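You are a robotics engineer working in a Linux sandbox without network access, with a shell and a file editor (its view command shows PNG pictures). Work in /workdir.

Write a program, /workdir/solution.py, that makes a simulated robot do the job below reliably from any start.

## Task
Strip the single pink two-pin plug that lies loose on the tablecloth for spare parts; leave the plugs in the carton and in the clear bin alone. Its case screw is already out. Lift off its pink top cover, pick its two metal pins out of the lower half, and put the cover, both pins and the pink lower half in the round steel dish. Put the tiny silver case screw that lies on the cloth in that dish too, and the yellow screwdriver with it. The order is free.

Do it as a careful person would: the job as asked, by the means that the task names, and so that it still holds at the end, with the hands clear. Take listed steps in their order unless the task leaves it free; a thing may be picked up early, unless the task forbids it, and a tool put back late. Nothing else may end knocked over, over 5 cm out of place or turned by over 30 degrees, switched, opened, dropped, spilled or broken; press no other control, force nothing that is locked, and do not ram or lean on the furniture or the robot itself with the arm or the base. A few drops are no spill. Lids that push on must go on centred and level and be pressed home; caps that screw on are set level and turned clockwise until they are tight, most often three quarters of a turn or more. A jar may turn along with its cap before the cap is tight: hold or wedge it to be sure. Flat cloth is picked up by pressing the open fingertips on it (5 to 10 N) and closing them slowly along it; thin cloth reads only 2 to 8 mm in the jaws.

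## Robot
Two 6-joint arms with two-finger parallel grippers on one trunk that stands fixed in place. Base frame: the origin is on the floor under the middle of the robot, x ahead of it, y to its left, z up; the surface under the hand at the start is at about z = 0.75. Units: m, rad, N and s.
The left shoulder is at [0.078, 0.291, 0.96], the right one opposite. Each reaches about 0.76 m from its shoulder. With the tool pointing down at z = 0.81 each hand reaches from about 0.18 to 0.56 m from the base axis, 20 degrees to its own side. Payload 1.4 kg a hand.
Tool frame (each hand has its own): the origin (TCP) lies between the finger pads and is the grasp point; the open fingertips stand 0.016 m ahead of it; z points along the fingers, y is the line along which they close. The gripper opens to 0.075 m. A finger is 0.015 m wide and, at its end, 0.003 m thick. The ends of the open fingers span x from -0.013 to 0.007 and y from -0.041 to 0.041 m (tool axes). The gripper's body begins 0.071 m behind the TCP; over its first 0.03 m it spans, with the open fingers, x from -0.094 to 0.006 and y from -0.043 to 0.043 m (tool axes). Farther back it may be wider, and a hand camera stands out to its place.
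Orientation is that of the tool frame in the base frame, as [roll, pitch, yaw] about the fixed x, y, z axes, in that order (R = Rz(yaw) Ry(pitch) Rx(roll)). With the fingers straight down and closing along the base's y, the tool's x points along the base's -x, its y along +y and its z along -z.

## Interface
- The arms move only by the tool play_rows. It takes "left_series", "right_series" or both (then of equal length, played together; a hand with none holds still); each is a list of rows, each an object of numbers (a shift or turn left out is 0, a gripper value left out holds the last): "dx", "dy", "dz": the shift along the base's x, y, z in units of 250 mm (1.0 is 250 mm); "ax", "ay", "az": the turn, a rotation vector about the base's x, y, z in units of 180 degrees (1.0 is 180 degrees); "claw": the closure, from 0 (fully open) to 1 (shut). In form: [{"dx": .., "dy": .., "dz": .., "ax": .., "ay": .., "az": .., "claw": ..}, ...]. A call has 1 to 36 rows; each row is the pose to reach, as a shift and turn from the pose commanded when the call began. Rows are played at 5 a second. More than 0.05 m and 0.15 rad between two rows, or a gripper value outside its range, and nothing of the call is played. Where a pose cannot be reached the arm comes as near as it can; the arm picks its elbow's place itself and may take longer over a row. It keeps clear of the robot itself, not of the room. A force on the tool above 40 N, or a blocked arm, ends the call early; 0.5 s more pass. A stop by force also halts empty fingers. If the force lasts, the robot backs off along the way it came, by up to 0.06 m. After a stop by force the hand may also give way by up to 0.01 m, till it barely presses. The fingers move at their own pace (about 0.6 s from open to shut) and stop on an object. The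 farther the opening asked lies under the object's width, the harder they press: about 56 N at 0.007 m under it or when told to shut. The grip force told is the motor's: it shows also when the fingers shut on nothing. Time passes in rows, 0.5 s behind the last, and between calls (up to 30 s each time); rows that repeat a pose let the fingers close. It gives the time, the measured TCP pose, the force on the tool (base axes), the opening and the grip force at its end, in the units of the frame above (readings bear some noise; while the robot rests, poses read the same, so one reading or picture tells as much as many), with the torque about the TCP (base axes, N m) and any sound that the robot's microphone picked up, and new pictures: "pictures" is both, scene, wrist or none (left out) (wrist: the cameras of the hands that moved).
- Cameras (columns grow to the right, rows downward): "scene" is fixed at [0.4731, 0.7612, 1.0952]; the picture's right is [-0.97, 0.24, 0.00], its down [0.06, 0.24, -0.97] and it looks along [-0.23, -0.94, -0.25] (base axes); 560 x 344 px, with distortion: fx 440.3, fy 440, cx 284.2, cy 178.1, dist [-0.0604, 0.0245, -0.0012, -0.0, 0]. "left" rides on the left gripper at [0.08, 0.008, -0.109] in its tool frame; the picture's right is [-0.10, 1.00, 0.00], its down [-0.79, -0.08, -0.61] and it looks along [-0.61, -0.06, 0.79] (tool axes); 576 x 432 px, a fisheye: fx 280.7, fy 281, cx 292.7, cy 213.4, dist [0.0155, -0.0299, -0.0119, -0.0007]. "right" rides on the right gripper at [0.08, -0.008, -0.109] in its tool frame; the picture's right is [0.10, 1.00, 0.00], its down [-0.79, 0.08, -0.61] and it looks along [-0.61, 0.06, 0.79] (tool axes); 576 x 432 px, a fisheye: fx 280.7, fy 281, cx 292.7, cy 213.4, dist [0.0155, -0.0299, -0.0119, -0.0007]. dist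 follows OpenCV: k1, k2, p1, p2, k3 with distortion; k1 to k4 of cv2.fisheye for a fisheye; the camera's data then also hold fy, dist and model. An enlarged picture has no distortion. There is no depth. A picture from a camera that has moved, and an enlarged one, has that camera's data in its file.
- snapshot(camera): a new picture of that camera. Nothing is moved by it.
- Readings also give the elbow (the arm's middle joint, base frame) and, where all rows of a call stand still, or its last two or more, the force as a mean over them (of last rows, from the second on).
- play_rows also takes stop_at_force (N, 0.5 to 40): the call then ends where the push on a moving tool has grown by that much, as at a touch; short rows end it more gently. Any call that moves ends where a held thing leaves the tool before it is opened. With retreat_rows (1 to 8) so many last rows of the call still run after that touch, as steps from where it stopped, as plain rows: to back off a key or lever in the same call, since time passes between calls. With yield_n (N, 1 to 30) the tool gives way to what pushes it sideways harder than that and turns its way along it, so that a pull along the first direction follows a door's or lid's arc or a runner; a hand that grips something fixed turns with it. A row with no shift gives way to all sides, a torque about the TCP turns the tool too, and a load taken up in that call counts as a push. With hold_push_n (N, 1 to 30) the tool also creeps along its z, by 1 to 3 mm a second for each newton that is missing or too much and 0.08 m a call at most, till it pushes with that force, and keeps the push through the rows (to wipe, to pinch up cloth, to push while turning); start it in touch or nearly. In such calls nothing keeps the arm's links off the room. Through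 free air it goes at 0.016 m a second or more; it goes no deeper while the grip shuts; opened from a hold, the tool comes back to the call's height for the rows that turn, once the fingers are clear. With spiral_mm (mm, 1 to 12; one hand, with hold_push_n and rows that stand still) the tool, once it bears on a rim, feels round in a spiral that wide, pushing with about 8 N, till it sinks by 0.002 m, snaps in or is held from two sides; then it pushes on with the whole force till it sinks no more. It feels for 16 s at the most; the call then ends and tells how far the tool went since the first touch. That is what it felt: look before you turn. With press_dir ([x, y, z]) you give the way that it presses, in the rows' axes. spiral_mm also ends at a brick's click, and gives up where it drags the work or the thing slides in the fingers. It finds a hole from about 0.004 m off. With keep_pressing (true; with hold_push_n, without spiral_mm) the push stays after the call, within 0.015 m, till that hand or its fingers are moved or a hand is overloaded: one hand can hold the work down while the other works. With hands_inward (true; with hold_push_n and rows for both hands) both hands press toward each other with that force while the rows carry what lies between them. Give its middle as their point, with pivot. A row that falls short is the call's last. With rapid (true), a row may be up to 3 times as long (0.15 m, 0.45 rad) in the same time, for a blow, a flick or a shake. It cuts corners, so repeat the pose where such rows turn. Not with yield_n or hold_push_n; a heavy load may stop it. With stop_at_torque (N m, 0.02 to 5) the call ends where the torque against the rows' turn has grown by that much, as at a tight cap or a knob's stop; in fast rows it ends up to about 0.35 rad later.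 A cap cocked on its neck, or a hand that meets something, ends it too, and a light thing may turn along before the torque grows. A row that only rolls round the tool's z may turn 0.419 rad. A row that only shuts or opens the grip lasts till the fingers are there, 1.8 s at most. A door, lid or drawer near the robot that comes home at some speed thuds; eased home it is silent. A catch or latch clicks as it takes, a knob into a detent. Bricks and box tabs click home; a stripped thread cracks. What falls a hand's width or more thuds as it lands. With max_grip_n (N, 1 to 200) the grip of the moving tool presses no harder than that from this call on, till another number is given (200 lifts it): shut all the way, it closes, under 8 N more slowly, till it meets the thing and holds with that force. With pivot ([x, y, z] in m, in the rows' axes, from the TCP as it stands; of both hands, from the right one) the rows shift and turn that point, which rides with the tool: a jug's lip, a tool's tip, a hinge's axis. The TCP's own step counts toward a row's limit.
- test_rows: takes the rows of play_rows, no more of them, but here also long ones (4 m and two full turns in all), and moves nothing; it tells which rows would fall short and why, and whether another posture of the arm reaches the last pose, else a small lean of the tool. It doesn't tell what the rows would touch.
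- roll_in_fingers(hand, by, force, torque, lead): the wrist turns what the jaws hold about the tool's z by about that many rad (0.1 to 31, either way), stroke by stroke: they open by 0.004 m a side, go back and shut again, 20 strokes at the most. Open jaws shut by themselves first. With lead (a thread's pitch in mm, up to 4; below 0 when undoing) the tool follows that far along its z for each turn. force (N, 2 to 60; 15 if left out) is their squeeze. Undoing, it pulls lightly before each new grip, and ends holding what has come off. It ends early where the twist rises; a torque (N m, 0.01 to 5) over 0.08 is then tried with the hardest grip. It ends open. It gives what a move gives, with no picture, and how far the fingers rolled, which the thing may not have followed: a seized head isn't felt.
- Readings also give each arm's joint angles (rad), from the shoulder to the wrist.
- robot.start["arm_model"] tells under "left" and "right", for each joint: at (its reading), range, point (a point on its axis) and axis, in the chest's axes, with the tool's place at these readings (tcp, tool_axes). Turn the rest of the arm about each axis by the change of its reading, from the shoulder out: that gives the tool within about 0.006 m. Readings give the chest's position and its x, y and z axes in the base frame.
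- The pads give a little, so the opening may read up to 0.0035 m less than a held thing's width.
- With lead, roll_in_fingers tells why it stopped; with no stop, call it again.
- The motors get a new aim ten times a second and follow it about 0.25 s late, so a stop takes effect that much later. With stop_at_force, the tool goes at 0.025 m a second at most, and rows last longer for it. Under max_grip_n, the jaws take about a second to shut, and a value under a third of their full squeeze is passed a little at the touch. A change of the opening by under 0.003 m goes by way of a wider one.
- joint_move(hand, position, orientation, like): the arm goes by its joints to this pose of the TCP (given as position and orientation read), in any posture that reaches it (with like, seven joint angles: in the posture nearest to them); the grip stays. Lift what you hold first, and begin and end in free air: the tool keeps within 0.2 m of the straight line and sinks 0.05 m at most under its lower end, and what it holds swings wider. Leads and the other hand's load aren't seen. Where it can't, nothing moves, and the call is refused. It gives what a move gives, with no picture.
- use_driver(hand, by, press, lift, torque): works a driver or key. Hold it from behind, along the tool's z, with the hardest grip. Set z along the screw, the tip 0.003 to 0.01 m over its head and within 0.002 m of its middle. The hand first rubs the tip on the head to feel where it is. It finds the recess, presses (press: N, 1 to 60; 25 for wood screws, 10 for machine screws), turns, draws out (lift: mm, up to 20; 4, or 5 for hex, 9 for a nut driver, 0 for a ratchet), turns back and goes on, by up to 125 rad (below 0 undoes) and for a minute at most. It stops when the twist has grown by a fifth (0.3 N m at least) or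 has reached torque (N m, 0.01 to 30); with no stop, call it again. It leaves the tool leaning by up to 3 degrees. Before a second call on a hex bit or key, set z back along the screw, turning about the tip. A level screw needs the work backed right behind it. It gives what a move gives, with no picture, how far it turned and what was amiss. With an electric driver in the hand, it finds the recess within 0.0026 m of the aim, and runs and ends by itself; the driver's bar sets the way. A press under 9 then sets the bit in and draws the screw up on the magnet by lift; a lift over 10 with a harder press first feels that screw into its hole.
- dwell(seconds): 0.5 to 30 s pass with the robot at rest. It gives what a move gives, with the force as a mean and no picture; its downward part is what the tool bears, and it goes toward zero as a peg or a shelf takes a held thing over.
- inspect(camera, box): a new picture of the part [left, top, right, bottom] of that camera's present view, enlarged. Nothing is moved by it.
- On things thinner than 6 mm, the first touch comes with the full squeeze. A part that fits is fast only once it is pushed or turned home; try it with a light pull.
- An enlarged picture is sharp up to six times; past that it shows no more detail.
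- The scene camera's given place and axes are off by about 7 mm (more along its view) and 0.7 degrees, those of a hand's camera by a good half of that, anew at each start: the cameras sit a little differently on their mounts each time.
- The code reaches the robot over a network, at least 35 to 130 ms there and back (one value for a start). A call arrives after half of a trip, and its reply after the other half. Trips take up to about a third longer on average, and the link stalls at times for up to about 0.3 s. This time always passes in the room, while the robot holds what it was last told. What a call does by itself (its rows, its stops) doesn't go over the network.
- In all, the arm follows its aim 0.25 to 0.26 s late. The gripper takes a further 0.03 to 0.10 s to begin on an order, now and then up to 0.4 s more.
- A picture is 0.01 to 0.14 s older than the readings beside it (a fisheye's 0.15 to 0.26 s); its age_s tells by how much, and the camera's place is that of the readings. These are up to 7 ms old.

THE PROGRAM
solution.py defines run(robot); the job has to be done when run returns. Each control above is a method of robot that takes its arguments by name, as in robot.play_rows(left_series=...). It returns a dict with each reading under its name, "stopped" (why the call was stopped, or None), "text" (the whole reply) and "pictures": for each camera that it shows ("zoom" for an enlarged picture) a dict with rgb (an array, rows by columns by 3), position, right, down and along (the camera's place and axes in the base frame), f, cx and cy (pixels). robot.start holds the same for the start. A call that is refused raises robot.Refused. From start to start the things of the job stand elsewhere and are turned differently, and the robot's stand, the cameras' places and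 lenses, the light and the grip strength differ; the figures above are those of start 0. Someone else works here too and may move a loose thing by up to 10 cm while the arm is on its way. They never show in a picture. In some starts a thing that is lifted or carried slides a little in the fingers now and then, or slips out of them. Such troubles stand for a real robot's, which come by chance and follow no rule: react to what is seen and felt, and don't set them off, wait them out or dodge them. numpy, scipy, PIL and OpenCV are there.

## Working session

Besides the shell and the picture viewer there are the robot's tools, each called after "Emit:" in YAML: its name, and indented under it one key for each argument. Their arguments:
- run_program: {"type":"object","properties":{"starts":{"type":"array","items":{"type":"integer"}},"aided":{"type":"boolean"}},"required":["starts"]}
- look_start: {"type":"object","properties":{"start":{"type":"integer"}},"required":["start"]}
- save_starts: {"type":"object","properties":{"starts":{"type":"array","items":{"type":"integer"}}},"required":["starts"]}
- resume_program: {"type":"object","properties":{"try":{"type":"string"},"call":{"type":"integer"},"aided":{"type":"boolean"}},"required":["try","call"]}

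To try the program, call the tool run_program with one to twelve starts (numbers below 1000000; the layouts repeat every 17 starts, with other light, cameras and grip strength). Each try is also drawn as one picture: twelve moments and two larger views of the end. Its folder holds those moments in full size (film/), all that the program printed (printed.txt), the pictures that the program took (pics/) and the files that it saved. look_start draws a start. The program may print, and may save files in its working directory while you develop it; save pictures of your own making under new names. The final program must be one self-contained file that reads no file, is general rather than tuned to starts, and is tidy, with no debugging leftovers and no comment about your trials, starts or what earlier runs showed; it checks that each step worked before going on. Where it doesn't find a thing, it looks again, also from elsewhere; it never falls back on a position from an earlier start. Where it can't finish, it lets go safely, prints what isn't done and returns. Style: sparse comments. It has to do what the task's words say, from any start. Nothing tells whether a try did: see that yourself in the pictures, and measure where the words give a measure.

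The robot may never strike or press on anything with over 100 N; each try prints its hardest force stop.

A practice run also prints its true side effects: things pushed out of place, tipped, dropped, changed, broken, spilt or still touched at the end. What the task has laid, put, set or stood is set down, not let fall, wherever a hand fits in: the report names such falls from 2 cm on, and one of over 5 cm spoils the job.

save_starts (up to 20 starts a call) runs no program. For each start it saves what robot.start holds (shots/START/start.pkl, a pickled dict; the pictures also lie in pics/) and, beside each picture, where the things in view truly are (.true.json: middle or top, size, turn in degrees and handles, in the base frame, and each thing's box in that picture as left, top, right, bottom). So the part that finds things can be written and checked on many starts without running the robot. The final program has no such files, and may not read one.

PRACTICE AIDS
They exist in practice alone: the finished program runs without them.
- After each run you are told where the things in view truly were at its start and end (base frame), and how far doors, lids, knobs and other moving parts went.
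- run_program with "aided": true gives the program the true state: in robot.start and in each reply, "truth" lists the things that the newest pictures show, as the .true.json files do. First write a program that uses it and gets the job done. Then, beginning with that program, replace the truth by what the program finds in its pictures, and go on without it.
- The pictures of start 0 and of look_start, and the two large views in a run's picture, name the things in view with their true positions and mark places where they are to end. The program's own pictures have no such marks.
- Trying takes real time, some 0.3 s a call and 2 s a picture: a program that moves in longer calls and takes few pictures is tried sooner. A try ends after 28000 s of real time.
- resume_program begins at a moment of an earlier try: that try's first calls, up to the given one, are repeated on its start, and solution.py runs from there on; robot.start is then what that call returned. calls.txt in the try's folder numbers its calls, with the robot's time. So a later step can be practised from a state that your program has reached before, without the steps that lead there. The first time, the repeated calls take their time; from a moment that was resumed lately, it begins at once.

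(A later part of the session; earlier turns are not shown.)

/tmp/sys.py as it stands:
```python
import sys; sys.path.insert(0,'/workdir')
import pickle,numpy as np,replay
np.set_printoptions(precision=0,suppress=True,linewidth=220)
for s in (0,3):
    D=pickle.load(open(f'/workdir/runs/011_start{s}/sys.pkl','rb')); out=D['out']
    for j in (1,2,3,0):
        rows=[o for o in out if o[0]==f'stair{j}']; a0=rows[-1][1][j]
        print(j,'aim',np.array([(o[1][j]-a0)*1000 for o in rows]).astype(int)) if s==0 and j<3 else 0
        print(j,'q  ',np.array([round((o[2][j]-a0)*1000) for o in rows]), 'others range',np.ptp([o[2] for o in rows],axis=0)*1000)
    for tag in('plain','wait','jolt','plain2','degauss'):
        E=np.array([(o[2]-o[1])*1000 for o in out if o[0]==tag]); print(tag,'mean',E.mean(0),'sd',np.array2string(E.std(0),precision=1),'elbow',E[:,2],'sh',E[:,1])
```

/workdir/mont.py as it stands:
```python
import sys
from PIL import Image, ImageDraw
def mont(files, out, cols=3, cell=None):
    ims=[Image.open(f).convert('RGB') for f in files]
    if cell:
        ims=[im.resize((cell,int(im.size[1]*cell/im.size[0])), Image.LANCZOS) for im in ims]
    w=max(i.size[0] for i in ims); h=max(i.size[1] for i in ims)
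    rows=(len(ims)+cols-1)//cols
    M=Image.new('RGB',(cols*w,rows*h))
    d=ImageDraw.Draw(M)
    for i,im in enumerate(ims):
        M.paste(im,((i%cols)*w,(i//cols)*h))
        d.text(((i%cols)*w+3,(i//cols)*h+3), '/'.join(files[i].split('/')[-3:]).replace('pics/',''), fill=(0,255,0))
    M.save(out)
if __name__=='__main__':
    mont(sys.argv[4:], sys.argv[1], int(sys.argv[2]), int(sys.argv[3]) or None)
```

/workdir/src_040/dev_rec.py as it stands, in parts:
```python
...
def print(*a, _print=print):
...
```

```bash
cd /workdir; ls runs/041_start121858/pics | sed -n 1,400p | grep -E "^(14[4-9]|15.|16.|17.)_.*png"; python3 mont.py /tmp/stop.png 3 620 $(ls runs/041_start121858/pics/*.png | grep -E "/(14[4-9]|15.|16.|17.)_"); cat src/f_plan.py
```

```text
144_left.png
145_zoom.png
149_left.png
163_left.png
164_zoom.png
165_zoom.png
168_left.png
169_zoom.png
176_left.png
def along(slack):
    """Turns of the hand that put the pads along a thing or nearly so, with their costs."""
    return [(k * np.pi + s * slack, 0.7 * abs(s)) for s in (0, -1, 1) for k in (0, 1)]


def across(place, width, cost):
    return [(place, side * np.pi / 2, width, cost) for side in (1, -1)]


# The soft arms may hang two centimetres under their aim while they travel.
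CRUISE = RIM + 0.036
SHELL_HOLDS = [(0.006, 0, 0.028, 0), (0.006, np.pi, 0.028, 0), *across(0, 0.043, 1.5)]
HANDLE_HOLDS = [(x, t, 0.017, 30 * abs(x) + cost) for x in (0.002, -0.012) for t, cost in along(0.15)]
# For each shape: the ways to hold it (place along it, turn, width, cost), the height of the pads' middle
# and of the fingertips over its base, the most that the fingers may lean sideways, and the squeeze.
GRIPS = {'plug': (SHELL_HOLDS, 0.0135, 0.0117, 0.0, 20),
         'shell': (SHELL_HOLDS, 0.005, 0.002, 0.0, 20),
         'pin': ([(0, t, 0.006, cost) for t, cost in along(0.25)] + across(0.0105, 0.029, 12), 0.004, 0.0015, 0.3, 20),
         'flat pin': ([(0, t, 0.009, cost) for t, cost in along(0.25)] + across(0.0105, 0.029, 12),
                      0.003, 0.001, 0.1, 20),
         'seated pin': ([(0.021, 0, 0.0015, 0), (0.023, np.pi, 0.0015, 1)], 0.0055, 0.002, 0.0, 10),
         'screw': ([(0.003, t, 0.005, cost) for t, cost in along(0.3)] + across(0, 0.015, 12), 0.002, -0.0005, 0.0, 15),
         'upright screw': ([(0, t, 0.005, 0) for t in np.arange(0, 6.2, 0.3)], 0.012, 0.005, 0.2, 15),
         'screwdriver': (HANDLE_HOLDS, 0.0085, 0.002, 0.3, 35)}


class Hold:
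    """A fingertip pose for gripping or letting go."""

    def __init__(self, cost, arm, p, R, width, opening):
        self.cost, self.arm, self.p, self.R, self.width, self.opening = cost, arm, p, R, width, opening


def relief(things, dish, margin):
    """The heights of what stands on the table, grown sideways by the margin."""
    away = norm(cell_points(np.moveaxis(np.indices(MAP_SHAPE), 0, -1)) - dish, axis=-1)
    heights = np.interp(away, [FLOOR_RADIUS, 0.0705, RIM_RADIUS], [FLOOR, RIM, RIM], right=TABLE).astype(np.float32)
    for thing in things:
        points = thing.points()
        cells = np.clip(np.round(cells_of(points)).astype(int), 0, np.array(MAP_SHAPE) - 1)
        np.maximum.at(heights, tuple(cells.T), points[:, 2])
    return cv2.dilate(heights, disc(margin / CELL))


def touch_height(heights, points, p, R):
    """The fingertips' height at which points that ride with the hand meet the heights, for each pose."""
    offsets = points @ np.swapaxes(R, -1, -2)
    return (on_map(heights, p[..., None, :] + offsets) - offsets[..., 2]).max(-1)


def cruising(p, R, load=None):
    """The place over p at which the open hand and its load just pass over everything."""
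    points = hand_points(FULL_OPEN) if load is None else np.r_[hand_points(0.03), load]
    lowest = (points @ np.swapaxes(R, -1, -2))[..., 2].min(-1)
    return np.concatenate([p[..., :2], (CRUISE - lowest)[..., None]], -1)


def posture_cost(arm, p, R, load=None):
    """Infinite where the pose, or the one over it, is out of reach; high where it nearly is."""
    over = np.maximum(cruising(p, R, load) - 0.015 * UP, p + 0.01 * UP)
    room = np.minimum(arm.reach(p, R)[1], arm.reach(over, R)[1] + 0.15)
    twist = wrap(angles_of(R)[:, 0] - arm.bearing(p))
    return np.where(room > arm.least_room, (twist / 2.2) ** 2 + 6 * (1 - room) ** 2, np.inf)


def plan_look(arms, point, height, twist):
    """The arm and the pose, with the fingertips at the height, from which the point is best seen; or None."""
    slope, turned, lean = grid((0.35, 0.5, 0.65, 0.8), twist + span(1.5, 0.5), np.arange(-0.2, 0.65, 0.1)).T
    plans = []
    for arm in arms:
        yaw = arm.bearing(point) + turned
        R = turn(-lean[:, None] * heading(arm.bearing(point) + np.pi / 2)) @ attitude(yaw)
        ahead = R @ arm.mount[0] @ arm.tip_in_camera
        sight = (slope[:, None] * heading(yaw) - UP) * (height - ahead[:, 2:] - TABLE)
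        p = point * [1, 1, 0] + TABLE * UP - sight + ahead
        off_axis = np.arccos((sight * (R @ arm.mount[0][:, 2])).sum(1) / norm(sight, axis=1))
        cost = 5 * slope + (off_axis / 0.5) ** 4 + (lean / 0.4) ** 2 + np.abs(turned - twist) + posture_cost(arm, p, R)
        k = np.argmin(cost)
        plans.append((cost[k] + 2 * norm(arm.pose[0] - point), arm, p[k], R[k]))
    cost, *plan = min(plans, key=lambda plan: plan[0])
    return plan if np.isfinite(cost) else None


def plan_grip(arms, thing, others, dish):
    """The best way to take the thing, with the way on to the dish in mind; or None."""
    holds, middle, low, lean, _ = GRIPS[thing.shape]
    gaps = [0.007] if thing.shape == 'seated pin' else [0.016, 0.01]
    choice, pitch, roll, gap = grid(range(len(holds)), np.arange(-0.3, 0.71, 0.1), span(lean + 0.01, 0.1), gaps).T
    place, turned, width, cost = np.array(holds)[choice.astype(int)].T
    R, opening = attitude(thing.yaw + turned, pitch, roll), width + gap
    point = thing.p + place[:, None] * heading(thing.yaw) + middle * UP
    rise = low - middle + 0.005 * np.abs(np.sin(pitch)) + opening / 2 * np.abs(np.sin(roll))
    p = point + R[:, :, 2] * (rise / R[:, 2, 2])[:, None]
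    cost = cost + (pitch / 0.45) ** 2 + (roll / 0.2) ** 2 + (gap < 0.015)
    for margin, penalty in ((0.0015, 30), (0.004, 3), (0.008, 1)):
        heights = relief(others, dish, margin)
        heights[heights <= TABLE] -= 0.01
        for size in np.unique(opening):
            same = opening == size
            touch = touch_height(heights, hand_points(size), p[same], R[same])
            cost[same] += penalty * (touch > p[same, 2] - margin / 2)
    plans = []
    for arm in arms:
        needed = (arm.radius(dish) - 0.48) / 0.23
        carry = 6 if needed > 0.6 else np.minimum((np.maximum(needed - pitch, 0) / 0.3) ** 2, 6) + max(needed, 0)
        total = cost + carry + posture_cost(arm, p, R)
        k = np.argmin(total)
        plans.append(Hold(total[k], arm, p[k], R[k], width[k], opening[k]))
    best = min(plans, key=lambda plan: plan.cost)
    debug('grip plan', thing.shape, [round(plan.cost, 1) for plan in plans], best.arm.name, best.p, np.degrees(angles_of(best.R)).round(), best.opening)
    return best if np.isfinite(best.cost) else None


def plan_release(grip, thing, others, dish, spots, spot_cost):
    """The best way to set the held thing down at one of the spots, or None."""
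    arm, random = grip.arm, np.random.default_rng(0)
    opening = grip.width + 0.008
    load = (thing.points(0.006) - grip.p) @ grip.R
    middle = (thing.p + thing.height / 2 * UP - grip.p) @ grip.R
    _, pitch, roll = angles_of(grip.R)
    tight, roomy = (relief(others, dish, margin) for margin in (0.0045, 0.009))
    count = 5000
    x = np.c_[spots[random.integers(len(spots), size=count), :2], random.uniform(-1.8, 1.8, count),
              pitch + random.uniform(-0.4, 0.7, count) * random.integers(2, size=count),
              roll + random.normal(0, 0.2, count) * random.integers(2, size=count)]
    best = None
    for spread in (1.0, 0.6, 0.3, 0):
        x[:, 3:] = np.clip(x[:, 3:], -0.4, (0.7, 0.4))
        spot = np.c_[x[:, :2], np.full(len(x), spots[0, 2])]
        R = attitude(arm.bearing(spot) + x[:, 2], x[:, 3], x[:, 4])
        p = spot - R @ middle
        lowest = [np.maximum(touch_height(heights, load, p, R), touch_height(heights, hand_points(opening), p, R))
                  for heights in (tight, roomy)]
        fall = lowest[0] - p[:, 2] - thing.height / 2
        p[:, 2] = lowest[0] + 0.0005
        cost = np.interp(fall, (0, 0.015, 0.035), (0, 5, 25), right=np.inf)
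        cost += np.minimum((lowest[1] - lowest[0]) / 0.005, 1.5)
        cost += ((x[:, 3] - pitch) / 0.4) ** 2 + ((x[:, 4] - roll) / 0.25) ** 2
        cost += spot_cost(p[:, None] + load @ np.swapaxes(R, 1, 2))
        lean = (R[:, :, 2] * heading(arm.bearing(p))).sum(1)
        too_far = np.maximum(arm.radius(p) - 0.48 - 0.23 * lean, 0)
        order = np.argsort(cost + (x[:, 2] / 2.2) ** 2 + 40 * too_far ** 0.5)[:400]
        cost = cost[order] + posture_cost(arm, p[order], R[order], load)
        k = order[np.argmin(cost)]
        if not np.isfinite(cost.min()):
            break
        best = Hold(cost.min(), arm, p[k], R[k], grip.width, opening)
        debug_fall = fall[k]
        elite = x[order[np.argsort(cost)[:10]]]
        scatter = spread * random.normal(size=(1000, 5)) * [0.006, 0.006, 0.15, 0.06, 0.04]
        x = np.r_[elite, np.repeat(elite, 100, 0) + scatter]
    debug('release plan', best and (round(best.cost, 1), best.p - dish * [1, 1, 0], np.degrees(angles_of(best.R)).round(), 'fall', round(debug_fall * 1000, 1)))
    return best
```

View /tmp/stop.png

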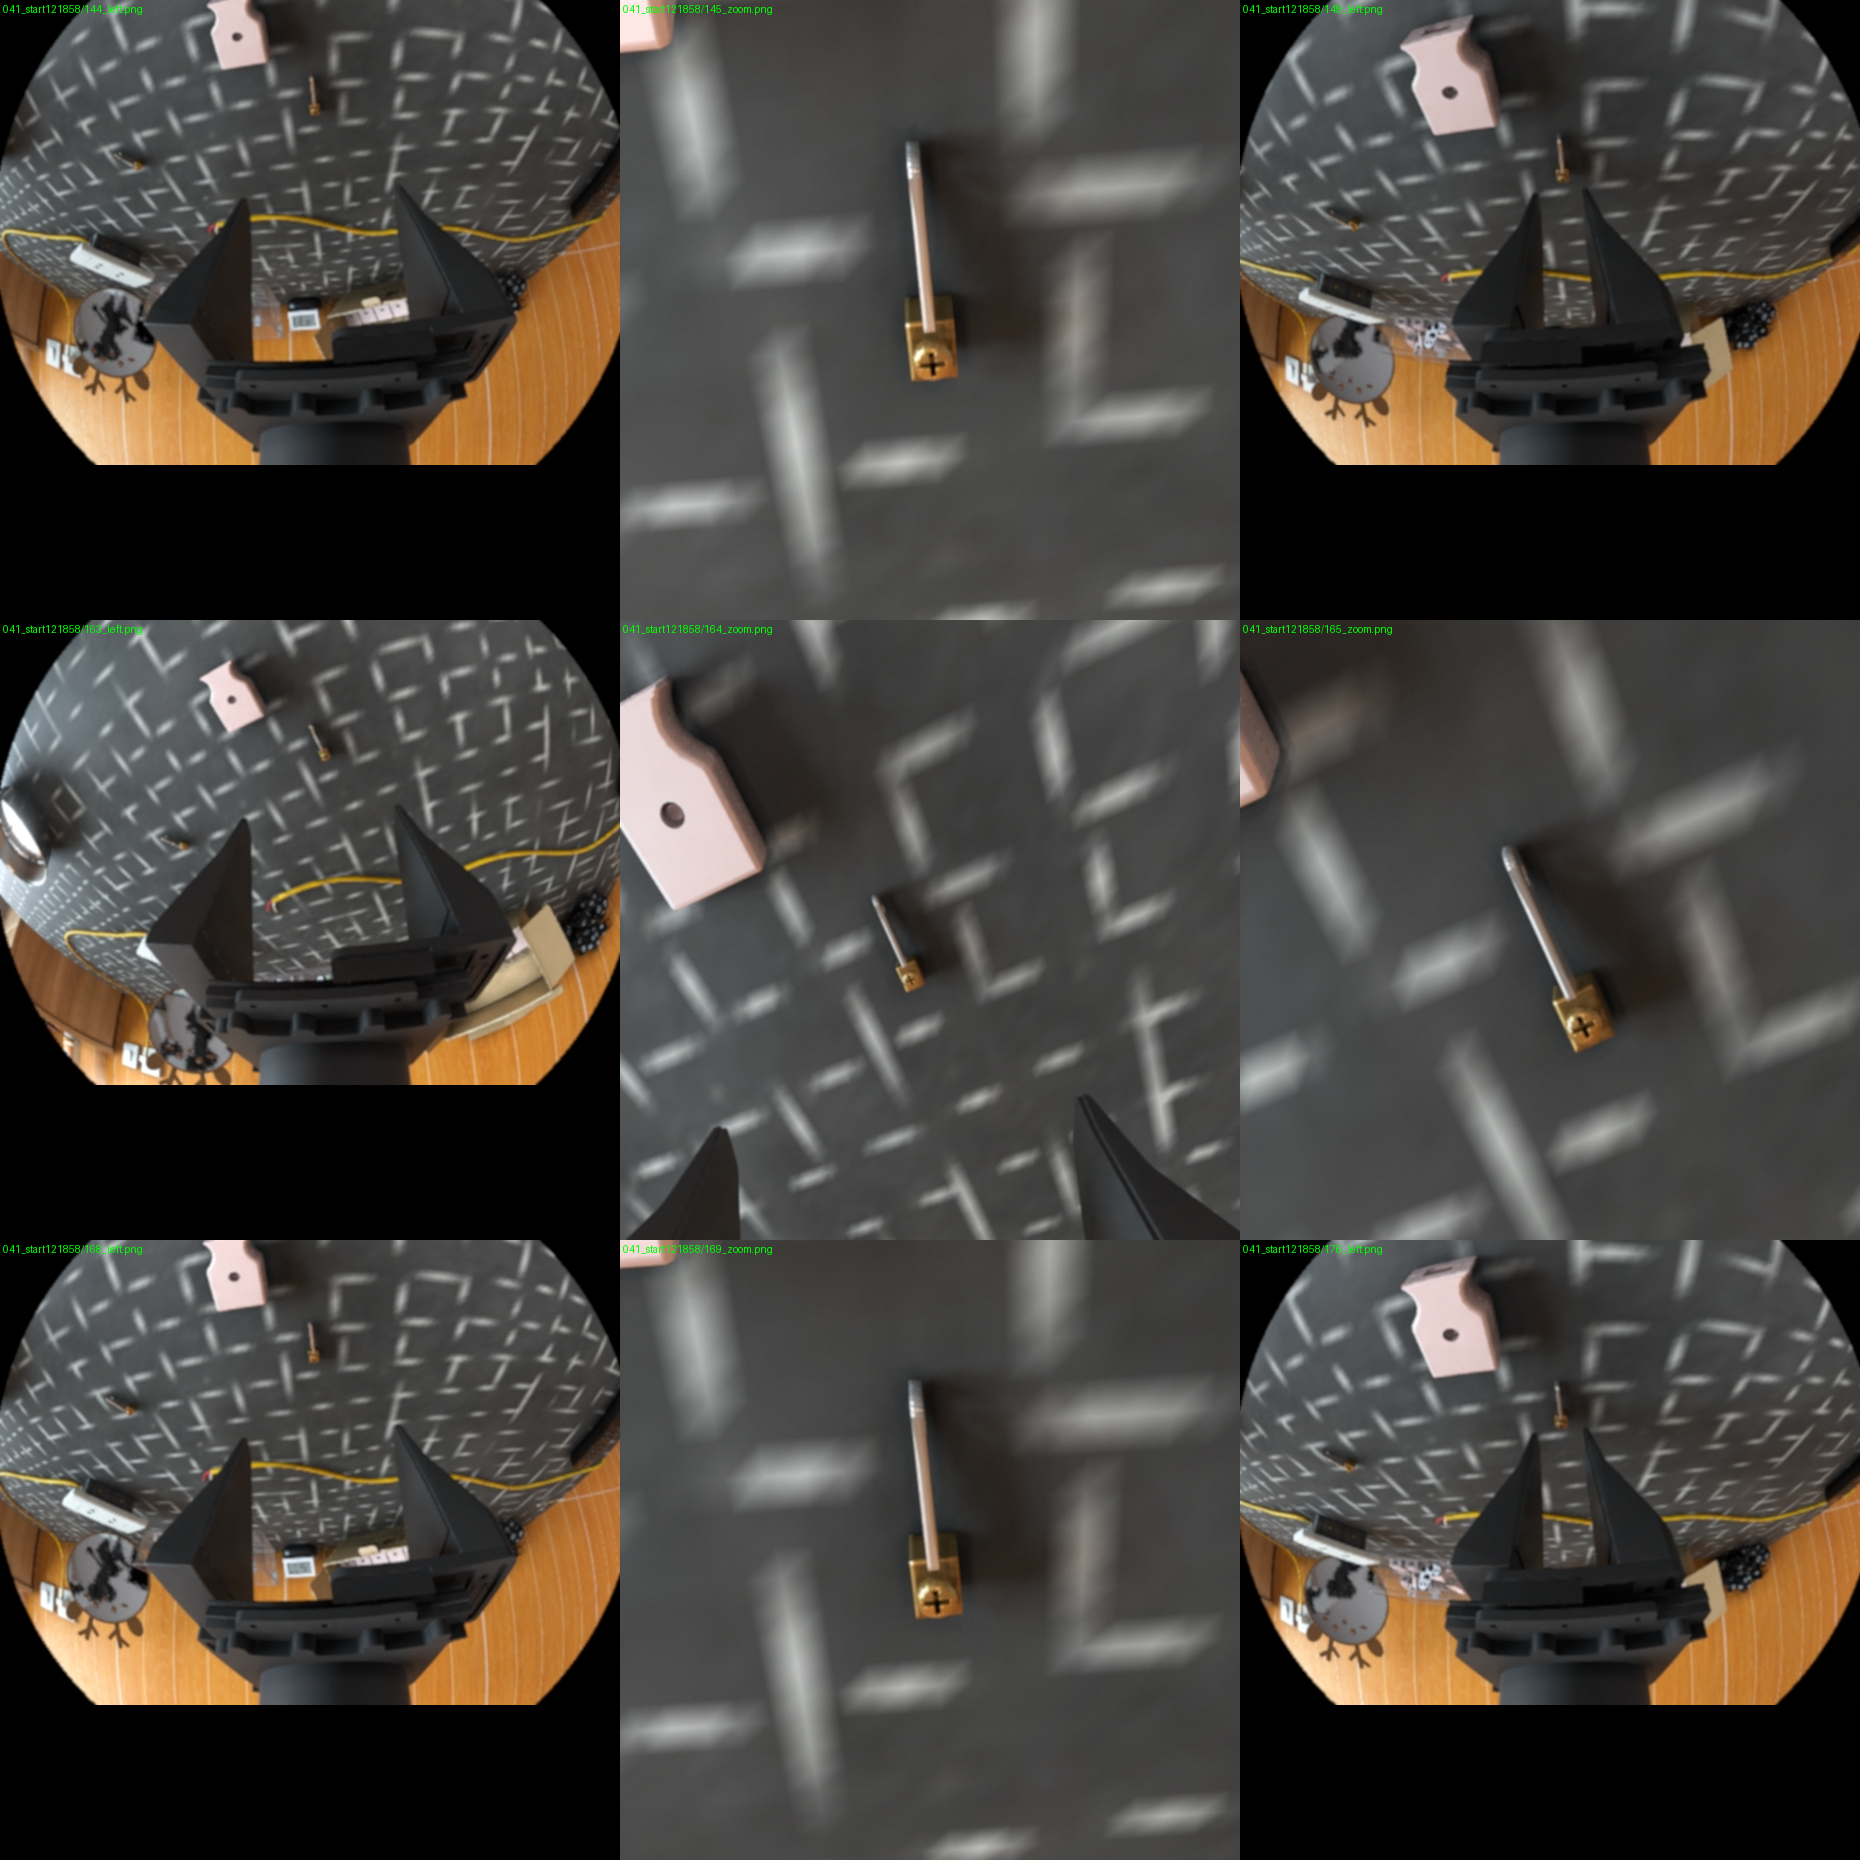

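```bash
cd /workdir
cat > solution.py <<'EOF'
def run(robot):
    s = robot.start
    for k in ('left_position', 'left_force', 'left_wrist_torque', 'left_gripper_width', 'left_joint angles', 'stopped'):
        print(k, s.get(k))
    robot.inspect(camera='left', box=[240, 130, 360, 230])
    r = robot.dwell(seconds=0.5)
    print('dwell', r['left_position'], r['left_force'])
    for dz in (0.002, 0.002, 0.002, 0.002, 0.002):
        r = robot.play_rows(left_series=[{'dz': dz / 0.25}] * 2, pictures='none')
        print('up', r['left_position'], r['left_force'], r['stopped'])
EOF
```

```text
(no output)
```

Emit:
resume_program:
  try: "041_start121858"
  call: 133

```text
start 121858: the program ran to its end; ended at 194 s after 7 calls; force stops 0; side effects: none; picture: runs/042_start121858/film.png
truly, at the start (base frame, m): plug cover middle [0.449, 0.122, 0.762], turned -90.0 degrees; parts dish top [0.411, -0.203, 0.764], turned -69.0 degrees; upper-row plug middle [0.449, 0.122, 0.754], turned -90.0 degrees; yellow screwdriver middle [0.358, 0.403, 0.759], turned 179.0 degrees; steel parts dish middle [0.411, -0.203, 0.771], turned -69.0 degrees
truly, at the end (base frame, m): plug cover middle [0.449, 0.122, 0.762], turned -90.0 degrees; parts dish top [0.411, -0.203, 0.764], turned -69.0 degrees; plug pin middle [0.504, 0.159, 0.754], turned 91.0 degrees; plug pin middle [0.539, -0.003, 0.754], turned 131.0 degrees; upper-row plug middle [0.449, 0.122, 0.754], turned -90.0 degrees; case screw middle [0.399, -0.217, 0.771], turned -40.0 degrees; yellow screwdriver middle [0.358, 0.403, 0.759], turned 179.0 degrees; terminal screw middle [0.514, 0.159, 0.758], turned to 0.0 degrees (shut 720.0, open 0.0); stripped lead end middle [0.657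, 0.046, 0.753], turned -75.0 degrees; steel parts dish middle [0.411, -0.203, 0.771], turned -69.0 degrees; carton lock tab middle [0.823, 0.22, 0.803], turned to 165.0 degrees (shut 0.0, open 120.0); socket box middle [0.7, -0.142, 0.769], turned -62.0 degrees; wide carton flap middle [0.801, 0.351, 0.841], turned to 214.0 degrees (shut 0.0, open 120.0); new pink plug middle [0.847, 0.296, 0.803], turned -58.0 degrees; remote control middle [0.579, 0.52, 0.761], turned -92.0 degrees; new pink plug middle [0.862, 0.272, 0.803], turned -58.0 degrees
truly, parts that move: carton lock tab turns from 0 (shut) to 120 (open) degrees: 165 at the start, 165 to 165 on the way, 165 at the end; wide carton flap turns from 0 (shut) to 120 (open) degrees: 214 at the start, 214 to 214 on the way, 214 at the end; narrow carton flap turns from 0 (shut) to 120 (open) degrees: 103 at the start, 103 to 103 on the way, 103 at the end; terminal screw turns from 720 (shut) to 0 (open) degrees: 0 at the start, 0 to 0 on the way, 0 at the end
left_position [0.5089, 0.157, 0.77]
left_force [0.0, 0.5, -0.2]
left_wrist_torque [0.0, 0.01, -0.03]
left_gripper_width 0.0216
left_joint angles [0.321, 0.77, 0.0, 1.641, 0.316, 1.686, 0.309]
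stopped None
dwell [0.5089, 0.157, 0.77] [-1.0, 0.5, 0.1]
up [0.5089, 0.1568, 0.7702] [1.4, -0.8, -0.8] None
up [0.5079, 0.1571, 0.7703] [-0.1, 0.0, -1.6] None
up [0.5069, 0.1573, 0.7704] [-0.9, 0.6, -1.5] None
up [0.5069, 0.1576, 0.7708] [-0.5, 0.9, -1.8] None
up [0.5054, 0.1577, 0.7707] [0.3, 0.2, -2.8] None
```

Emit:
resume_program:
  try: "041_start121858"
  call: 134

```text
start 121858: the program ran to its end; ended at 196 s after 7 calls; force stops 1, the hardest at 40 N; side effects: boxed plug pin a is still touched; picture: runs/043_start121858/film.png
truly, at the start (base frame, m): plug cover middle [0.449, 0.122, 0.762], turned -90.0 degrees; parts dish top [0.411, -0.203, 0.764], turned -69.0 degrees; upper-row plug middle [0.449, 0.122, 0.754], turned -90.0 degrees; yellow screwdriver middle [0.358, 0.403, 0.759], turned 179.0 degrees; steel parts dish middle [0.411, -0.203, 0.771], turned -69.0 degrees
truly, at the end (base frame, m): plug cover middle [0.449, 0.122, 0.762], turned -90.0 degrees; parts dish top [0.411, -0.203, 0.764], turned -69.0 degrees; plug pin middle [0.501, 0.16, 0.755], turned 92.0 degrees; plug pin middle [0.539, -0.003, 0.754], turned 131.0 degrees; upper-row plug middle [0.449, 0.122, 0.754], turned -90.0 degrees; case screw middle [0.399, -0.217, 0.771], turned -40.0 degrees; yellow screwdriver middle [0.358, 0.403, 0.759], turned 179.0 degrees; terminal screw middle [0.511, 0.16, 0.759], turned to 0.0 degrees (shut 720.0, open 0.0); stripped lead end middle [0.657, 0.046, 0.753], turned -75.0 degrees; steel parts dish middle [0.411, -0.203, 0.771], turned -69.0 degrees; carton lock tab middle [0.823, 0.22, 0.803], turned to 165.0 degrees (shut 0.0, open 120.0); previous channel key middle [0.583, 0.507, 0.772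], slid to -0.0 (shut 0.0, open 0.001); next channel key middle [0.596, 0.507, 0.772], slid to -0.0 (shut 0.0, open 0.001); socket box middle [0.7, -0.142, 0.769], turned -62.0 degrees; wide carton flap middle [0.801, 0.351, 0.841], turned to 214.0 degrees (shut 0.0, open 120.0); new pink plug middle [0.847, 0.296, 0.803], turned -58.0 degrees
truly, parts that move: terminal screw turns from 720 (shut) to 0 (open) degrees: 0 at the start, 0 to 0 on the way, 0 at the end; carton lock tab turns from 0 (shut) to 120 (open) degrees: 165 at the start, 165 to 165 on the way, 165 at the end; previous channel key slides from 0 (shut) to 1 (open) mm: -0 at the start, -0 to -0 on the way, -0 at the end; wide carton flap turns from 0 (shut) to 120 (open) degrees: 214 at the start, 214 to 214 on the way, 214 at the end; next channel key slides from 0 (shut) to 1 (open) mm: -0 at the start, -0 to -0 on the way, -0 at the end
left_position [0.5098, 0.1569, 0.7716]
left_force [1.4, 0.0, -0.3]
left_wrist_torque [0.02, -0.01, -0.05]
left_gripper_width 0.0053
left_joint angles [0.321, 0.768, 0.0, 1.637, 0.318, 1.686, 0.309]
stopped stopped in row 1 (left hand): the force on the tool passed its limit at 40 N (the readings are from after the stop); the commanded pose is now the measured one
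dwell [0.5094, 0.1566, 0.7712] [1.4, -1.4, -0.6]
up [0.5095, 0.1567, 0.7713] [-0.2, -0.3, -0.1] None
up [0.508, 0.1573, 0.771] [-1.9, 1.1, -1.1] None
up [0.5076, 0.1572, 0.7712] [-1.7, 0.0, -1.1] None
up [0.5068, 0.1576, 0.7714] [0.0, 0.6, -2.1] None
up [0.5053, 0.1579, 0.7722] [0.6, -0.4, -1.8] None
```

```bash
cd /workdir; cp final_040.py solution.py; ls runs | tail -3; python3 mont.py /tmp/stop2.png 2 700 runs/04[23]_*/pics/*zoom.png
```

```text
041_start94832
042_start121858
043_start121858
```

View /tmp/stop2.png

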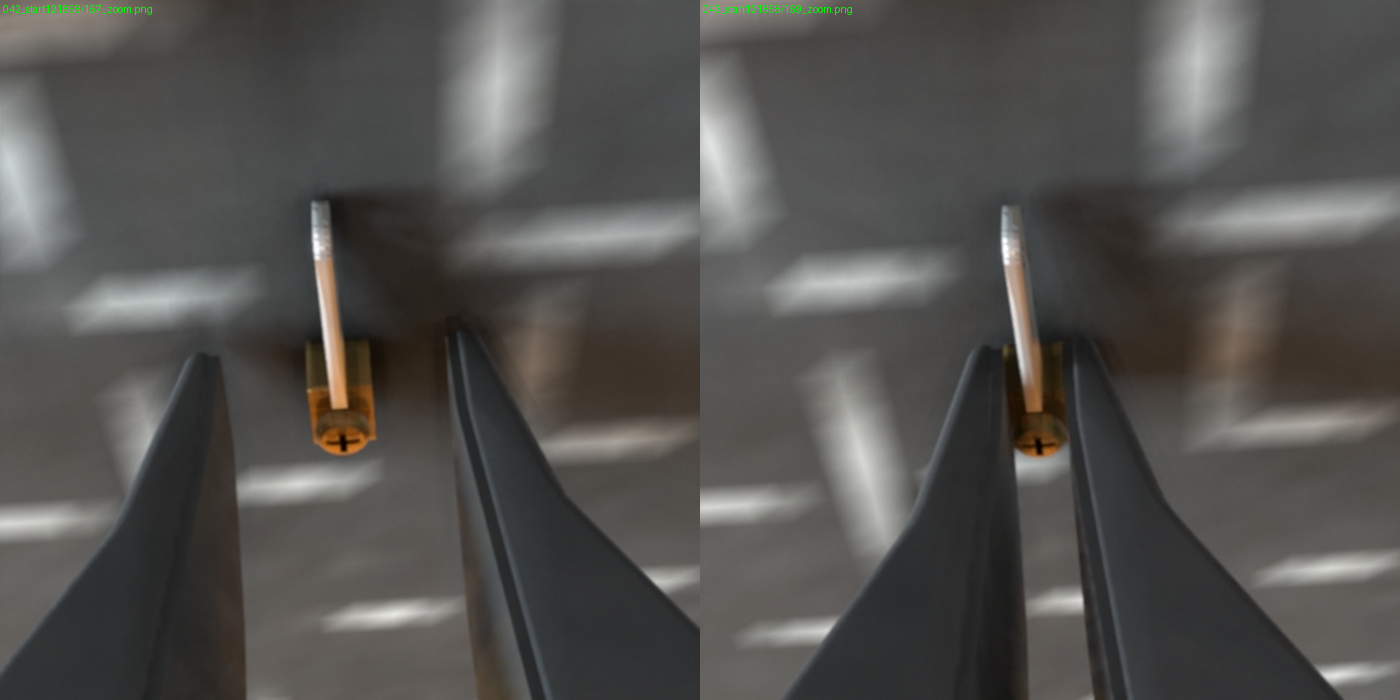

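```bash
cd /workdir; cmp solution.py final_040.py && cmp solution.py runs/041_start121858/solution.py && echo same; for s in 85928 458943 637189 165372 483970 148238 81620; do ls -d runs/*start$s 2>/dev/null; echo -n "$((s%17)) "; done
```

```text
same
10 11 12 13 14 15 3 
```

Emit:
run_program:
  starts: [85928,458943,637189,165372,483970,148238,81620]

```text
start 85928: the program ran to its end; ended at 393 s after 267 calls; force stops 0; side effects: none; picture: runs/044_start85928/film.png
truly, at the start (base frame, m): plug cover middle [0.488, -0.05, 0.762], turned -90.0 degrees; parts dish top [0.388, -0.222, 0.764], turned -56.0 degrees; plug pin middle [0.439, -0.045, 0.754], turned -160.0 degrees; plug pin middle [0.376, -0.062, 0.754], turned -129.0 degrees; upper-row plug middle [0.488, -0.05, 0.754], turned -90.0 degrees; yellow screwdriver middle [0.583, 0.181, 0.759], turned -4.0 degrees; steel parts dish middle [0.388, -0.222, 0.771], turned -56.0 degrees; socket box middle [0.7, -0.242, 0.769], turned -62.0 degrees
truly, at the end (base frame, m): plug cover middle [0.359, -0.242, 0.768], turned -128.0 degrees; parts dish top [0.388, -0.222, 0.764], turned -56.0 degrees; plug pin middle [0.422, -0.228, 0.768], turned -176.0 degrees; plug pin middle [0.403, -0.254, 0.766], turned 29.0 degrees; upper-row plug middle [0.392, -0.192, 0.768], turned -128.0 degrees; case screw middle [0.403, -0.234, 0.771], turned 41.0 degrees; yellow screwdriver middle [0.393, -0.228, 0.784], turned -38.0 degrees; terminal screw middle [0.392, -0.256, 0.767], turned to 0.0 degrees (shut 720.0, open 0.0); steel parts dish middle [0.388, -0.222, 0.771], turned -56.0 degrees; terminal screw middle [0.421, -0.218, 0.772], turned to 0.0 degrees (shut 720.0, open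 0.0)
truly, parts that move: terminal screw turns from 720 (shut) to 0 (open) degrees: 0 at the start, 0 to 0 on the way, 0 at the end; red wire root turns from -90 (shut) to 90 (open) degrees: -0 at the start, -0 to -0 on the way, -0 at the end; white wire root turns from -90 (shut) to 90 (open) degrees: 0 at the start, 0 to 0 on the way, 0 at the end; red wire turns from -90 (shut) to 90 (open) degrees: -0 at the start, -0 to -0 on the way, -0 at the end; white wire turns from -90 (shut) to 90 (open) degrees: -0 at the start, -0 to -0 on the way, -0 at the end; wide carton flap turns from 0 (shut) to 120 (open) degrees: 214 at the start, 214 to 214 on the way, 214 at the end; terminal screw turns from 720 (shut) to 0 (open) degrees: 0 at the start, 0 to 0 on the way, 0 at the end; terminal screw turns from 720 (shut) to 0 (open) degrees: 0 at the start, 0 to 0 on the way, 0 at the end
Everything is in the dish.

start 458943: the program ran to its end; ended at 352 s after 247 calls; force stops 0; side effects: none; picture: runs/044_start458943/film.png
truly, at the start (base frame, m): plug cover middle [0.424, 0.05, 0.762], turned -90.0 degrees; parts dish top [0.354, -0.19, 0.764], turned 128.0 degrees; plug pin middle [0.515, 0.124, 0.754], turned 47.0 degrees; upper-row plug middle [0.424, 0.05, 0.754], turned -90.0 degrees; yellow screwdriver middle [0.608, 0.169, 0.759], turned -4.0 degrees; steel parts dish middle [0.354, -0.19, 0.771], turned 128.0 degrees
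truly, at the end (base frame, m): plug cover middle [0.324, -0.209, 0.768], turned -144.0 degrees; parts dish top [0.354, -0.19, 0.764], turned 128.0 degrees; plug pin middle [0.386, -0.193, 0.768], turned 36.0 degrees; plug pin middle [0.359, -0.22, 0.766], turned -57.0 degrees; upper-row plug middle [0.359, -0.163, 0.768], turned -135.0 degrees; case screw middle [0.367, -0.204, 0.771], turned -109.0 degrees; yellow screwdriver middle [0.364, -0.202, 0.784], turned -44.0 degrees; terminal screw middle [0.367, -0.226, 0.767], turned to 0.0 degrees (shut 720.0, open 0.0); steel parts dish middle [0.354, -0.19, 0.771], turned 128.0 degrees; remote control middle [0.629, 0.52, 0.761], turned -92.0 degrees
truly, parts that move: terminal screw turns from 720 (shut) to 0 (open) degrees: 0 at the start, 0 to 0.1 on the way, 0 at the end; carton lock tab turns from 0 (shut) to 120 (open) degrees: 165 at the start, 165 to 165 on the way, 165 at the end; wide carton flap turns from 0 (shut) to 120 (open) degrees: 214 at the start, 214 to 214 on the way, 214 at the end; narrow carton flap turns from 0 (shut) to 120 (open) degrees: 103 at the start, 103 to 103 on the way, 103 at the end; previous channel key slides from 0 (shut) to 1 (open) mm: -0 at the start, -0 to -0 on the way, -0 at the end; next channel key slides from 0 (shut) to 1 (open) mm: -0 at the start, -0 to -0 on the way, -0 at the end; volume down key slides from 0 (shut) to 1 (open) mm: -0 at the start, -0 to -0 on the way, -0 at the end; volume up key slides from 0 (shut) to 1 (open) mm: -0 at the start, -0 to -0 on the way, -0 at the end
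Everything is in the dish.

start 637189: the program ran to its end; ended at 390 s after 281 calls; force stops 0; side effects: none; picture: runs/044_start637189/film.png
truly, at the start (base frame, m): plug cover middle [0.494, 0.05, 0.762], turned -90.0 degrees; parts dish top [0.428, -0.091, 0.764], turned 1.0 degrees; plug pin middle [0.563, 0.091, 0.754], turned -121.0 degrees; plug pin middle [0.401, 0.1, 0.754], turned 4.0 degrees; upper-row plug middle [0.494, 0.05, 0.754], turned -90.0 degrees; yellow screwdriver middle [0.568, 0.201, 0.759], turned -129.0 degrees; steel parts dish middle [0.428, -0.091, 0.771], turned 1.0 degrees
truly, at the end (base frame, m): plug cover middle [0.421, -0.059, 0.768], turned -65.0 degrees; parts dish top [0.428, -0.091, 0.764], turned 1.0 degrees; plug pin middle [0.396, -0.093, 0.766], turned -78.0 degrees; plug pin middle [0.418, -0.122, 0.768], turned -24.0 degrees; upper-row plug middle [0.453, -0.112, 0.768], turned -156.0 degrees; case screw middle [0.412, -0.102, 0.771], turned -64.0 degrees; yellow screwdriver middle [0.409, -0.095, 0.784], turned -154.0 degrees; terminal screw middle [0.414, -0.131, 0.772], turned to 0.0 degrees (shut 720.0, open 0.0); terminal screw middle [0.397, -0.082, 0.767], turned to 0.0 degrees (shut 720.0, open 0.0); steel parts dish middle [0.428, -0.091, 0.771], turned 1.0 degrees
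truly, parts that move: terminal screw turns from 720 (shut) to 0 (open) degrees: 0 at the start, 0 to 0 on the way, 0 at the end; red wire turns from -90 (shut) to 90 (open) degrees: -0 at the start, -0 to -0 on the way, -0 at the end; carton lock tab turns from 0 (shut) to 120 (open) degrees: 165 at the start, 165 to 165 on the way, 165 at the end; wide carton flap turns from 0 (shut) to 120 (open) degrees: 214 at the start, 214 to 214 on the way, 214 at the end; previous channel key slides from 0 (shut) to 1 (open) mm: -0 at the start, -0 to -0 on the way, -0 at the end; next channel key slides from 0 (shut) to 1 (open) mm: -0 at the start, -0 to -0 on the way, -0 at the end; terminal screw turns from 720 (shut) to 0 (open) degrees: 0 at the start, 0 to 0 on the way, 0 at the end; terminal screw turns from 720 (shut) to 0 (open) degrees: 0 at the start, 0 to 0 on the way, 0 at the end
Everything is in the dish.

start 165372: the program ran to its end; ended at 377 s after 280 calls; force stops 0; side effects: none; picture: runs/044_start165372/film.png
truly, at the start (base frame, m): plug cover middle [0.417, 0.0, 0.762], turned -90.0 degrees; parts dish top [0.425, -0.127, 0.764], turned 96.0 degrees; plug pin middle [0.327, 0.084, 0.754], turned 112.0 degrees; plug pin middle [0.314, -0.036, 0.754], turned 161.0 degrees; upper-row plug middle [0.417, 0.0, 0.754], turned -90.0 degrees; yellow screwdriver middle [0.462, 0.105, 0.759], turned 145.0 degrees; steel parts dish middle [0.425, -0.127, 0.771], turned 96.0 degrees
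truly, at the end (base frame, m): plug cover middle [0.437, -0.157, 0.768], turned -50.0 degrees; parts dish top [0.425, -0.127, 0.764], turned 96.0 degrees; plug pin middle [0.43, -0.102, 0.767], turned -12.0 degrees; plug pin middle [0.453, -0.121, 0.768], turned 26.0 degrees; upper-row plug middle [0.397, -0.107, 0.769], turned -50.0 degrees; case screw middle [0.438, -0.114, 0.771], turned -51.0 degrees; yellow screwdriver middle [0.432, -0.11, 0.784], turned 49.0 degrees; steel parts dish middle [0.425, -0.127, 0.771], turned 96.0 degrees; terminal screw middle [0.457, -0.13, 0.772], turned to 0.0 degrees (shut 720.0, open 0.0); remote control middle [0.629, 0.47, 0.761], turned -92.0 degrees
truly, parts that move: volume down key slides from 0 (shut) to 1 (open) mm: -0 at the start, -0 to -0 on the way, -0 at the end; terminal screw turns from 720 (shut) to 0 (open) degrees: 0 at the start, 0 to 0 on the way, 0 at the end; terminal screw turns from 720 (shut) to 0 (open) degrees: 0 at the start, 0 to 0 on the way, 0 at the end; carton lock tab turns from 0 (shut) to 120 (open) degrees: 165 at the start, 165 to 165 on the way, 165 at the end; wide carton flap turns from 0 (shut) to 120 (open) degrees: 214 at the start, 214 to 214 on the way, 214 at the end; previous channel key slides from 0 (shut) to 1 (open) mm: -0 at the start, -0 to -0 on the way, -0 at the end; next channel key slides from 0 (shut) to 1 (open) mm: -0 at the start, -0 to -0 on the way, -0 at the end; volume up key slides from 0 (shut) to 1 (open) mm: -0 at the start, -0 to -0 on the way, -0 at the end
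Everything is in the dish.

start 483970: the program ran to its end; ended at 375 s after 269 calls; force stops 0; side effects: none; picture: runs/044_start483970/film.png
truly, at the start (base frame, m): plug cover middle [0.409, 0.0, 0.762], turned -90.0 degrees; parts dish top [0.425, -0.273, 0.764], turned 91.0 degrees; plug pin middle [0.484, 0.005, 0.754], turned 139.0 degrees; plug pin middle [0.302, -0.095, 0.754], turned -174.0 degrees; upper-row plug middle [0.409, 0.0, 0.754], turned -90.0 degrees; yellow screwdriver middle [0.359, 0.202, 0.759], turned -123.0 degrees; steel parts dish middle [0.425, -0.273, 0.771], turned 91.0 degrees; socket box middle [0.7, -0.192, 0.769], turned -62.0 degrees
truly, at the end (base frame, m): plug cover middle [0.452, -0.258, 0.768], turned -135.0 degrees; parts dish top [0.425, -0.273, 0.764], turned 91.0 degrees; plug pin middle [0.39, -0.266, 0.768], turned 9.0 degrees; plug pin middle [0.414, -0.243, 0.768], turned 99.0 degrees; upper-row plug middle [0.41, -0.303, 0.768], turned -132.0 degrees; case screw middle [0.411, -0.261, 0.771], turned 99.0 degrees; yellow screwdriver middle [0.411, -0.264, 0.784], turned 138.0 degrees; terminal screw middle [0.391, -0.276, 0.772], turned to 0.0 degrees (shut 720.0, open 0.0); steel parts dish middle [0.425, -0.273, 0.771], turned 91.0 degrees; terminal screw middle [0.424, -0.241, 0.772], turned to 0.2 degrees (shut 720.0, open 0.0); previous channel key middle [0.583, 0.457, 0.772], slid to -0.0 (shut 0.0, open 0.001); remote control middle [0.579, 0.47, 0.761], turned -92.0 degrees; volume down key middle [0.584, 0.483, 0.772], slid to -0.0 (shut 0.0, open 0.001); next channel key middle [0.596, 0.457, 0.772], slid to -0.0 (shut 0.0, open 0.001); volume up key middle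 [0.597, 0.483, 0.772], slid to -0.0 (shut 0.0, open 0.001)
truly, parts that move: terminal screw turns from 720 (shut) to 0 (open) degrees: 0 at the start, 0 to 0.2 on the way, 0.2 at the end; wide carton flap turns from 0 (shut) to 120 (open) degrees: 214 at the start, 214 to 214 on the way, 214 at the end; previous channel key slides from 0 (shut) to 1 (open) mm: -0 at the start, -0 to -0 on the way, -0 at the end; next channel key slides from 0 (shut) to 1 (open) mm: -0 at the start, -0 to -0 on the way, -0 at the end; volume down key slides from 0 (shut) to 1 (open) mm: -0 at the start, -0 to -0 on the way, -0 at the end; volume up key slides from 0 (shut) to 1 (open) mm: -0 at the start, -0 to -0 on the way, -0 at the end; carton lock tab turns from 0 (shut) to 120 (open) degrees: 165 at the start, 165 to 165 on the way, 165 at the end; narrow carton flap turns from 0 (shut) to 120 (open) degrees: 103 at the start, 103 to 103 on the way, 103 at the end
Everything is in the dish.

start 148238: the program ran to its end; ended at 373 s after 252 calls; force stops 0; side effects: none; picture: runs/044_start148238/film.png
truly, at the start (base frame, m): plug cover middle [0.449, -0.04, 0.762], turned -90.0 degrees; parts dish top [0.418, -0.382, 0.764], turned -22.0 degrees; plug pin middle [0.384, 0.072, 0.754], turned 127.0 degrees; plug pin middle [0.453, -0.082, 0.754], turned 91.0 degrees; upper-row plug middle [0.449, -0.04, 0.754], turned -90.0 degrees; yellow screwdriver middle [0.446, 0.121, 0.759], turned 83.0 degrees; steel parts dish middle [0.418, -0.382, 0.771], turned -22.0 degrees; remote control middle [0.579, 0.47, 0.761], turned -92.0 degrees; socket box middle [0.7, -0.192, 0.769], turned -62.0 degrees
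truly, at the end (base frame, m): plug cover middle [0.389, -0.401, 0.768], turned -136.0 degrees; parts dish top [0.418, -0.382, 0.764], turned -22.0 degrees; plug pin middle [0.449, -0.382, 0.768], turned 72.0 degrees; plug pin middle [0.425, -0.405, 0.768], turned 23.0 degrees; upper-row plug middle [0.429, -0.351, 0.768], turned -119.0 degrees; case screw middle [0.432, -0.393, 0.771], turned 1.0 degrees; yellow screwdriver middle [0.428, -0.395, 0.784], turned -54.0 degrees; terminal screw middle [0.429, -0.415, 0.772], turned to 0.0 degrees (shut 720.0, open 0.0); steel parts dish middle [0.418, -0.382, 0.771], turned -22.0 degrees; terminal screw middle [0.458, -0.386, 0.772], turned to 0.0 degrees (shut 720.0, open 0.0); remote control middle [0.579, 0.47, 0.761], turned -92.0 degrees
truly, parts that move: terminal screw turns from 720 (shut) to 0 (open) degrees: 0 at the start, 0 to 0 on the way, 0 at the end; wide carton flap turns from 0 (shut) to 120 (open) degrees: 214 at the start, 214 to 214 on the way, 214 at the end; carton lock tab turns from 0 (shut) to 120 (open) degrees: 165 at the start, 165 to 165 on the way, 165 at the end; previous channel key slides from 0 (shut) to 1 (open) mm: -0 at the start, -0 to -0 on the way, -0 at the end; next channel key slides from 0 (shut) to 1 (open) mm: -0 at the start, -0 to -0 on the way, -0 at the end; volume down key slides from 0 (shut) to 1 (open) mm: -0 at the start, -0 to -0 on the way, -0 at the end; volume up key slides from 0 (shut) to 1 (open) mm: -0 at the start, -0 to -0 on the way, -0 at the end; terminal screw turns from 720 (shut) to 0 (open) degrees: 0 at the start, 0 to 0 on the way, 0 at the end
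Everything is in the dish.

start 81620: the program ran to its end; ended at 384 s after 271 calls; force stops 0; side effects: none; picture: runs/044_start81620/film.png
truly, at the start (base frame, m): plug cover middle [0.429, 0.0, 0.762], turned -90.0 degrees; parts dish top [0.381, -0.166, 0.764], turned -165.0 degrees; plug pin middle [0.501, -0.044, 0.754], turned -148.0 degrees; plug pin middle [0.473, 0.115, 0.754], turned 21.0 degrees; upper-row plug middle [0.429, 0.0, 0.754], turned -90.0 degrees; yellow screwdriver middle [0.366, 0.145, 0.759], turned 120.0 degrees; steel parts dish middle [0.381, -0.166, 0.771], turned -165.0 degrees
truly, at the end (base frame, m): plug cover middle [0.354, -0.15, 0.768], turned -54.0 degrees; parts dish top [0.381, -0.166, 0.764], turned -165.0 degrees; plug pin middle [0.416, -0.165, 0.768], turned -27.0 degrees; plug pin middle [0.386, -0.13, 0.768], turned 89.0 degrees; upper-row plug middle [0.391, -0.199, 0.768], turned -51.0 degrees; case screw middle [0.396, -0.156, 0.771], turned 74.0 degrees; yellow screwdriver middle [0.397, -0.167, 0.784], turned 14.0 degrees; steel parts dish middle [0.381, -0.166, 0.771], turned -165.0 degrees; terminal screw middle [0.412, -0.174, 0.772], turned to 0.0 degrees (shut 720.0, open 0.0); remote control middle [0.629, 0.47, 0.761], turned -92.0 degrees
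truly, parts that move: terminal screw turns from 720 (shut) to 0 (open) degrees: 0 at the start, 0 to 0.1 on the way, 0 at the end; previous channel key slides from 0 (shut) to 1 (open) mm: -0 at the start, -0 to -0 on the way, -0 at the end; volume down key slides from 0 (shut) to 1 (open) mm: -0 at the start, -0 to -0 on the way, -0 at the end; carton lock tab turns from 0 (shut) to 120 (open) degrees: 165 at the start, 165 to 165 on the way, 165 at the end; wide carton flap turns from 0 (shut) to 120 (open) degrees: 214 at the start, 214 to 214 on the way, 214 at the end; terminal screw turns from 720 (shut) to 0 (open) degrees: 0 at the start, 0 to 0 on the way, 0 at the end; terminal screw turns from 720 (shut) to 0 (open) degrees: 0 at the start, 0 to 0 on the way, 0 at the end; next channel key slides from 0 (shut) to 1 (open) mm: -0 at the start, -0 to -0 on the way, -0 at the end
Everything is in the dish.
```

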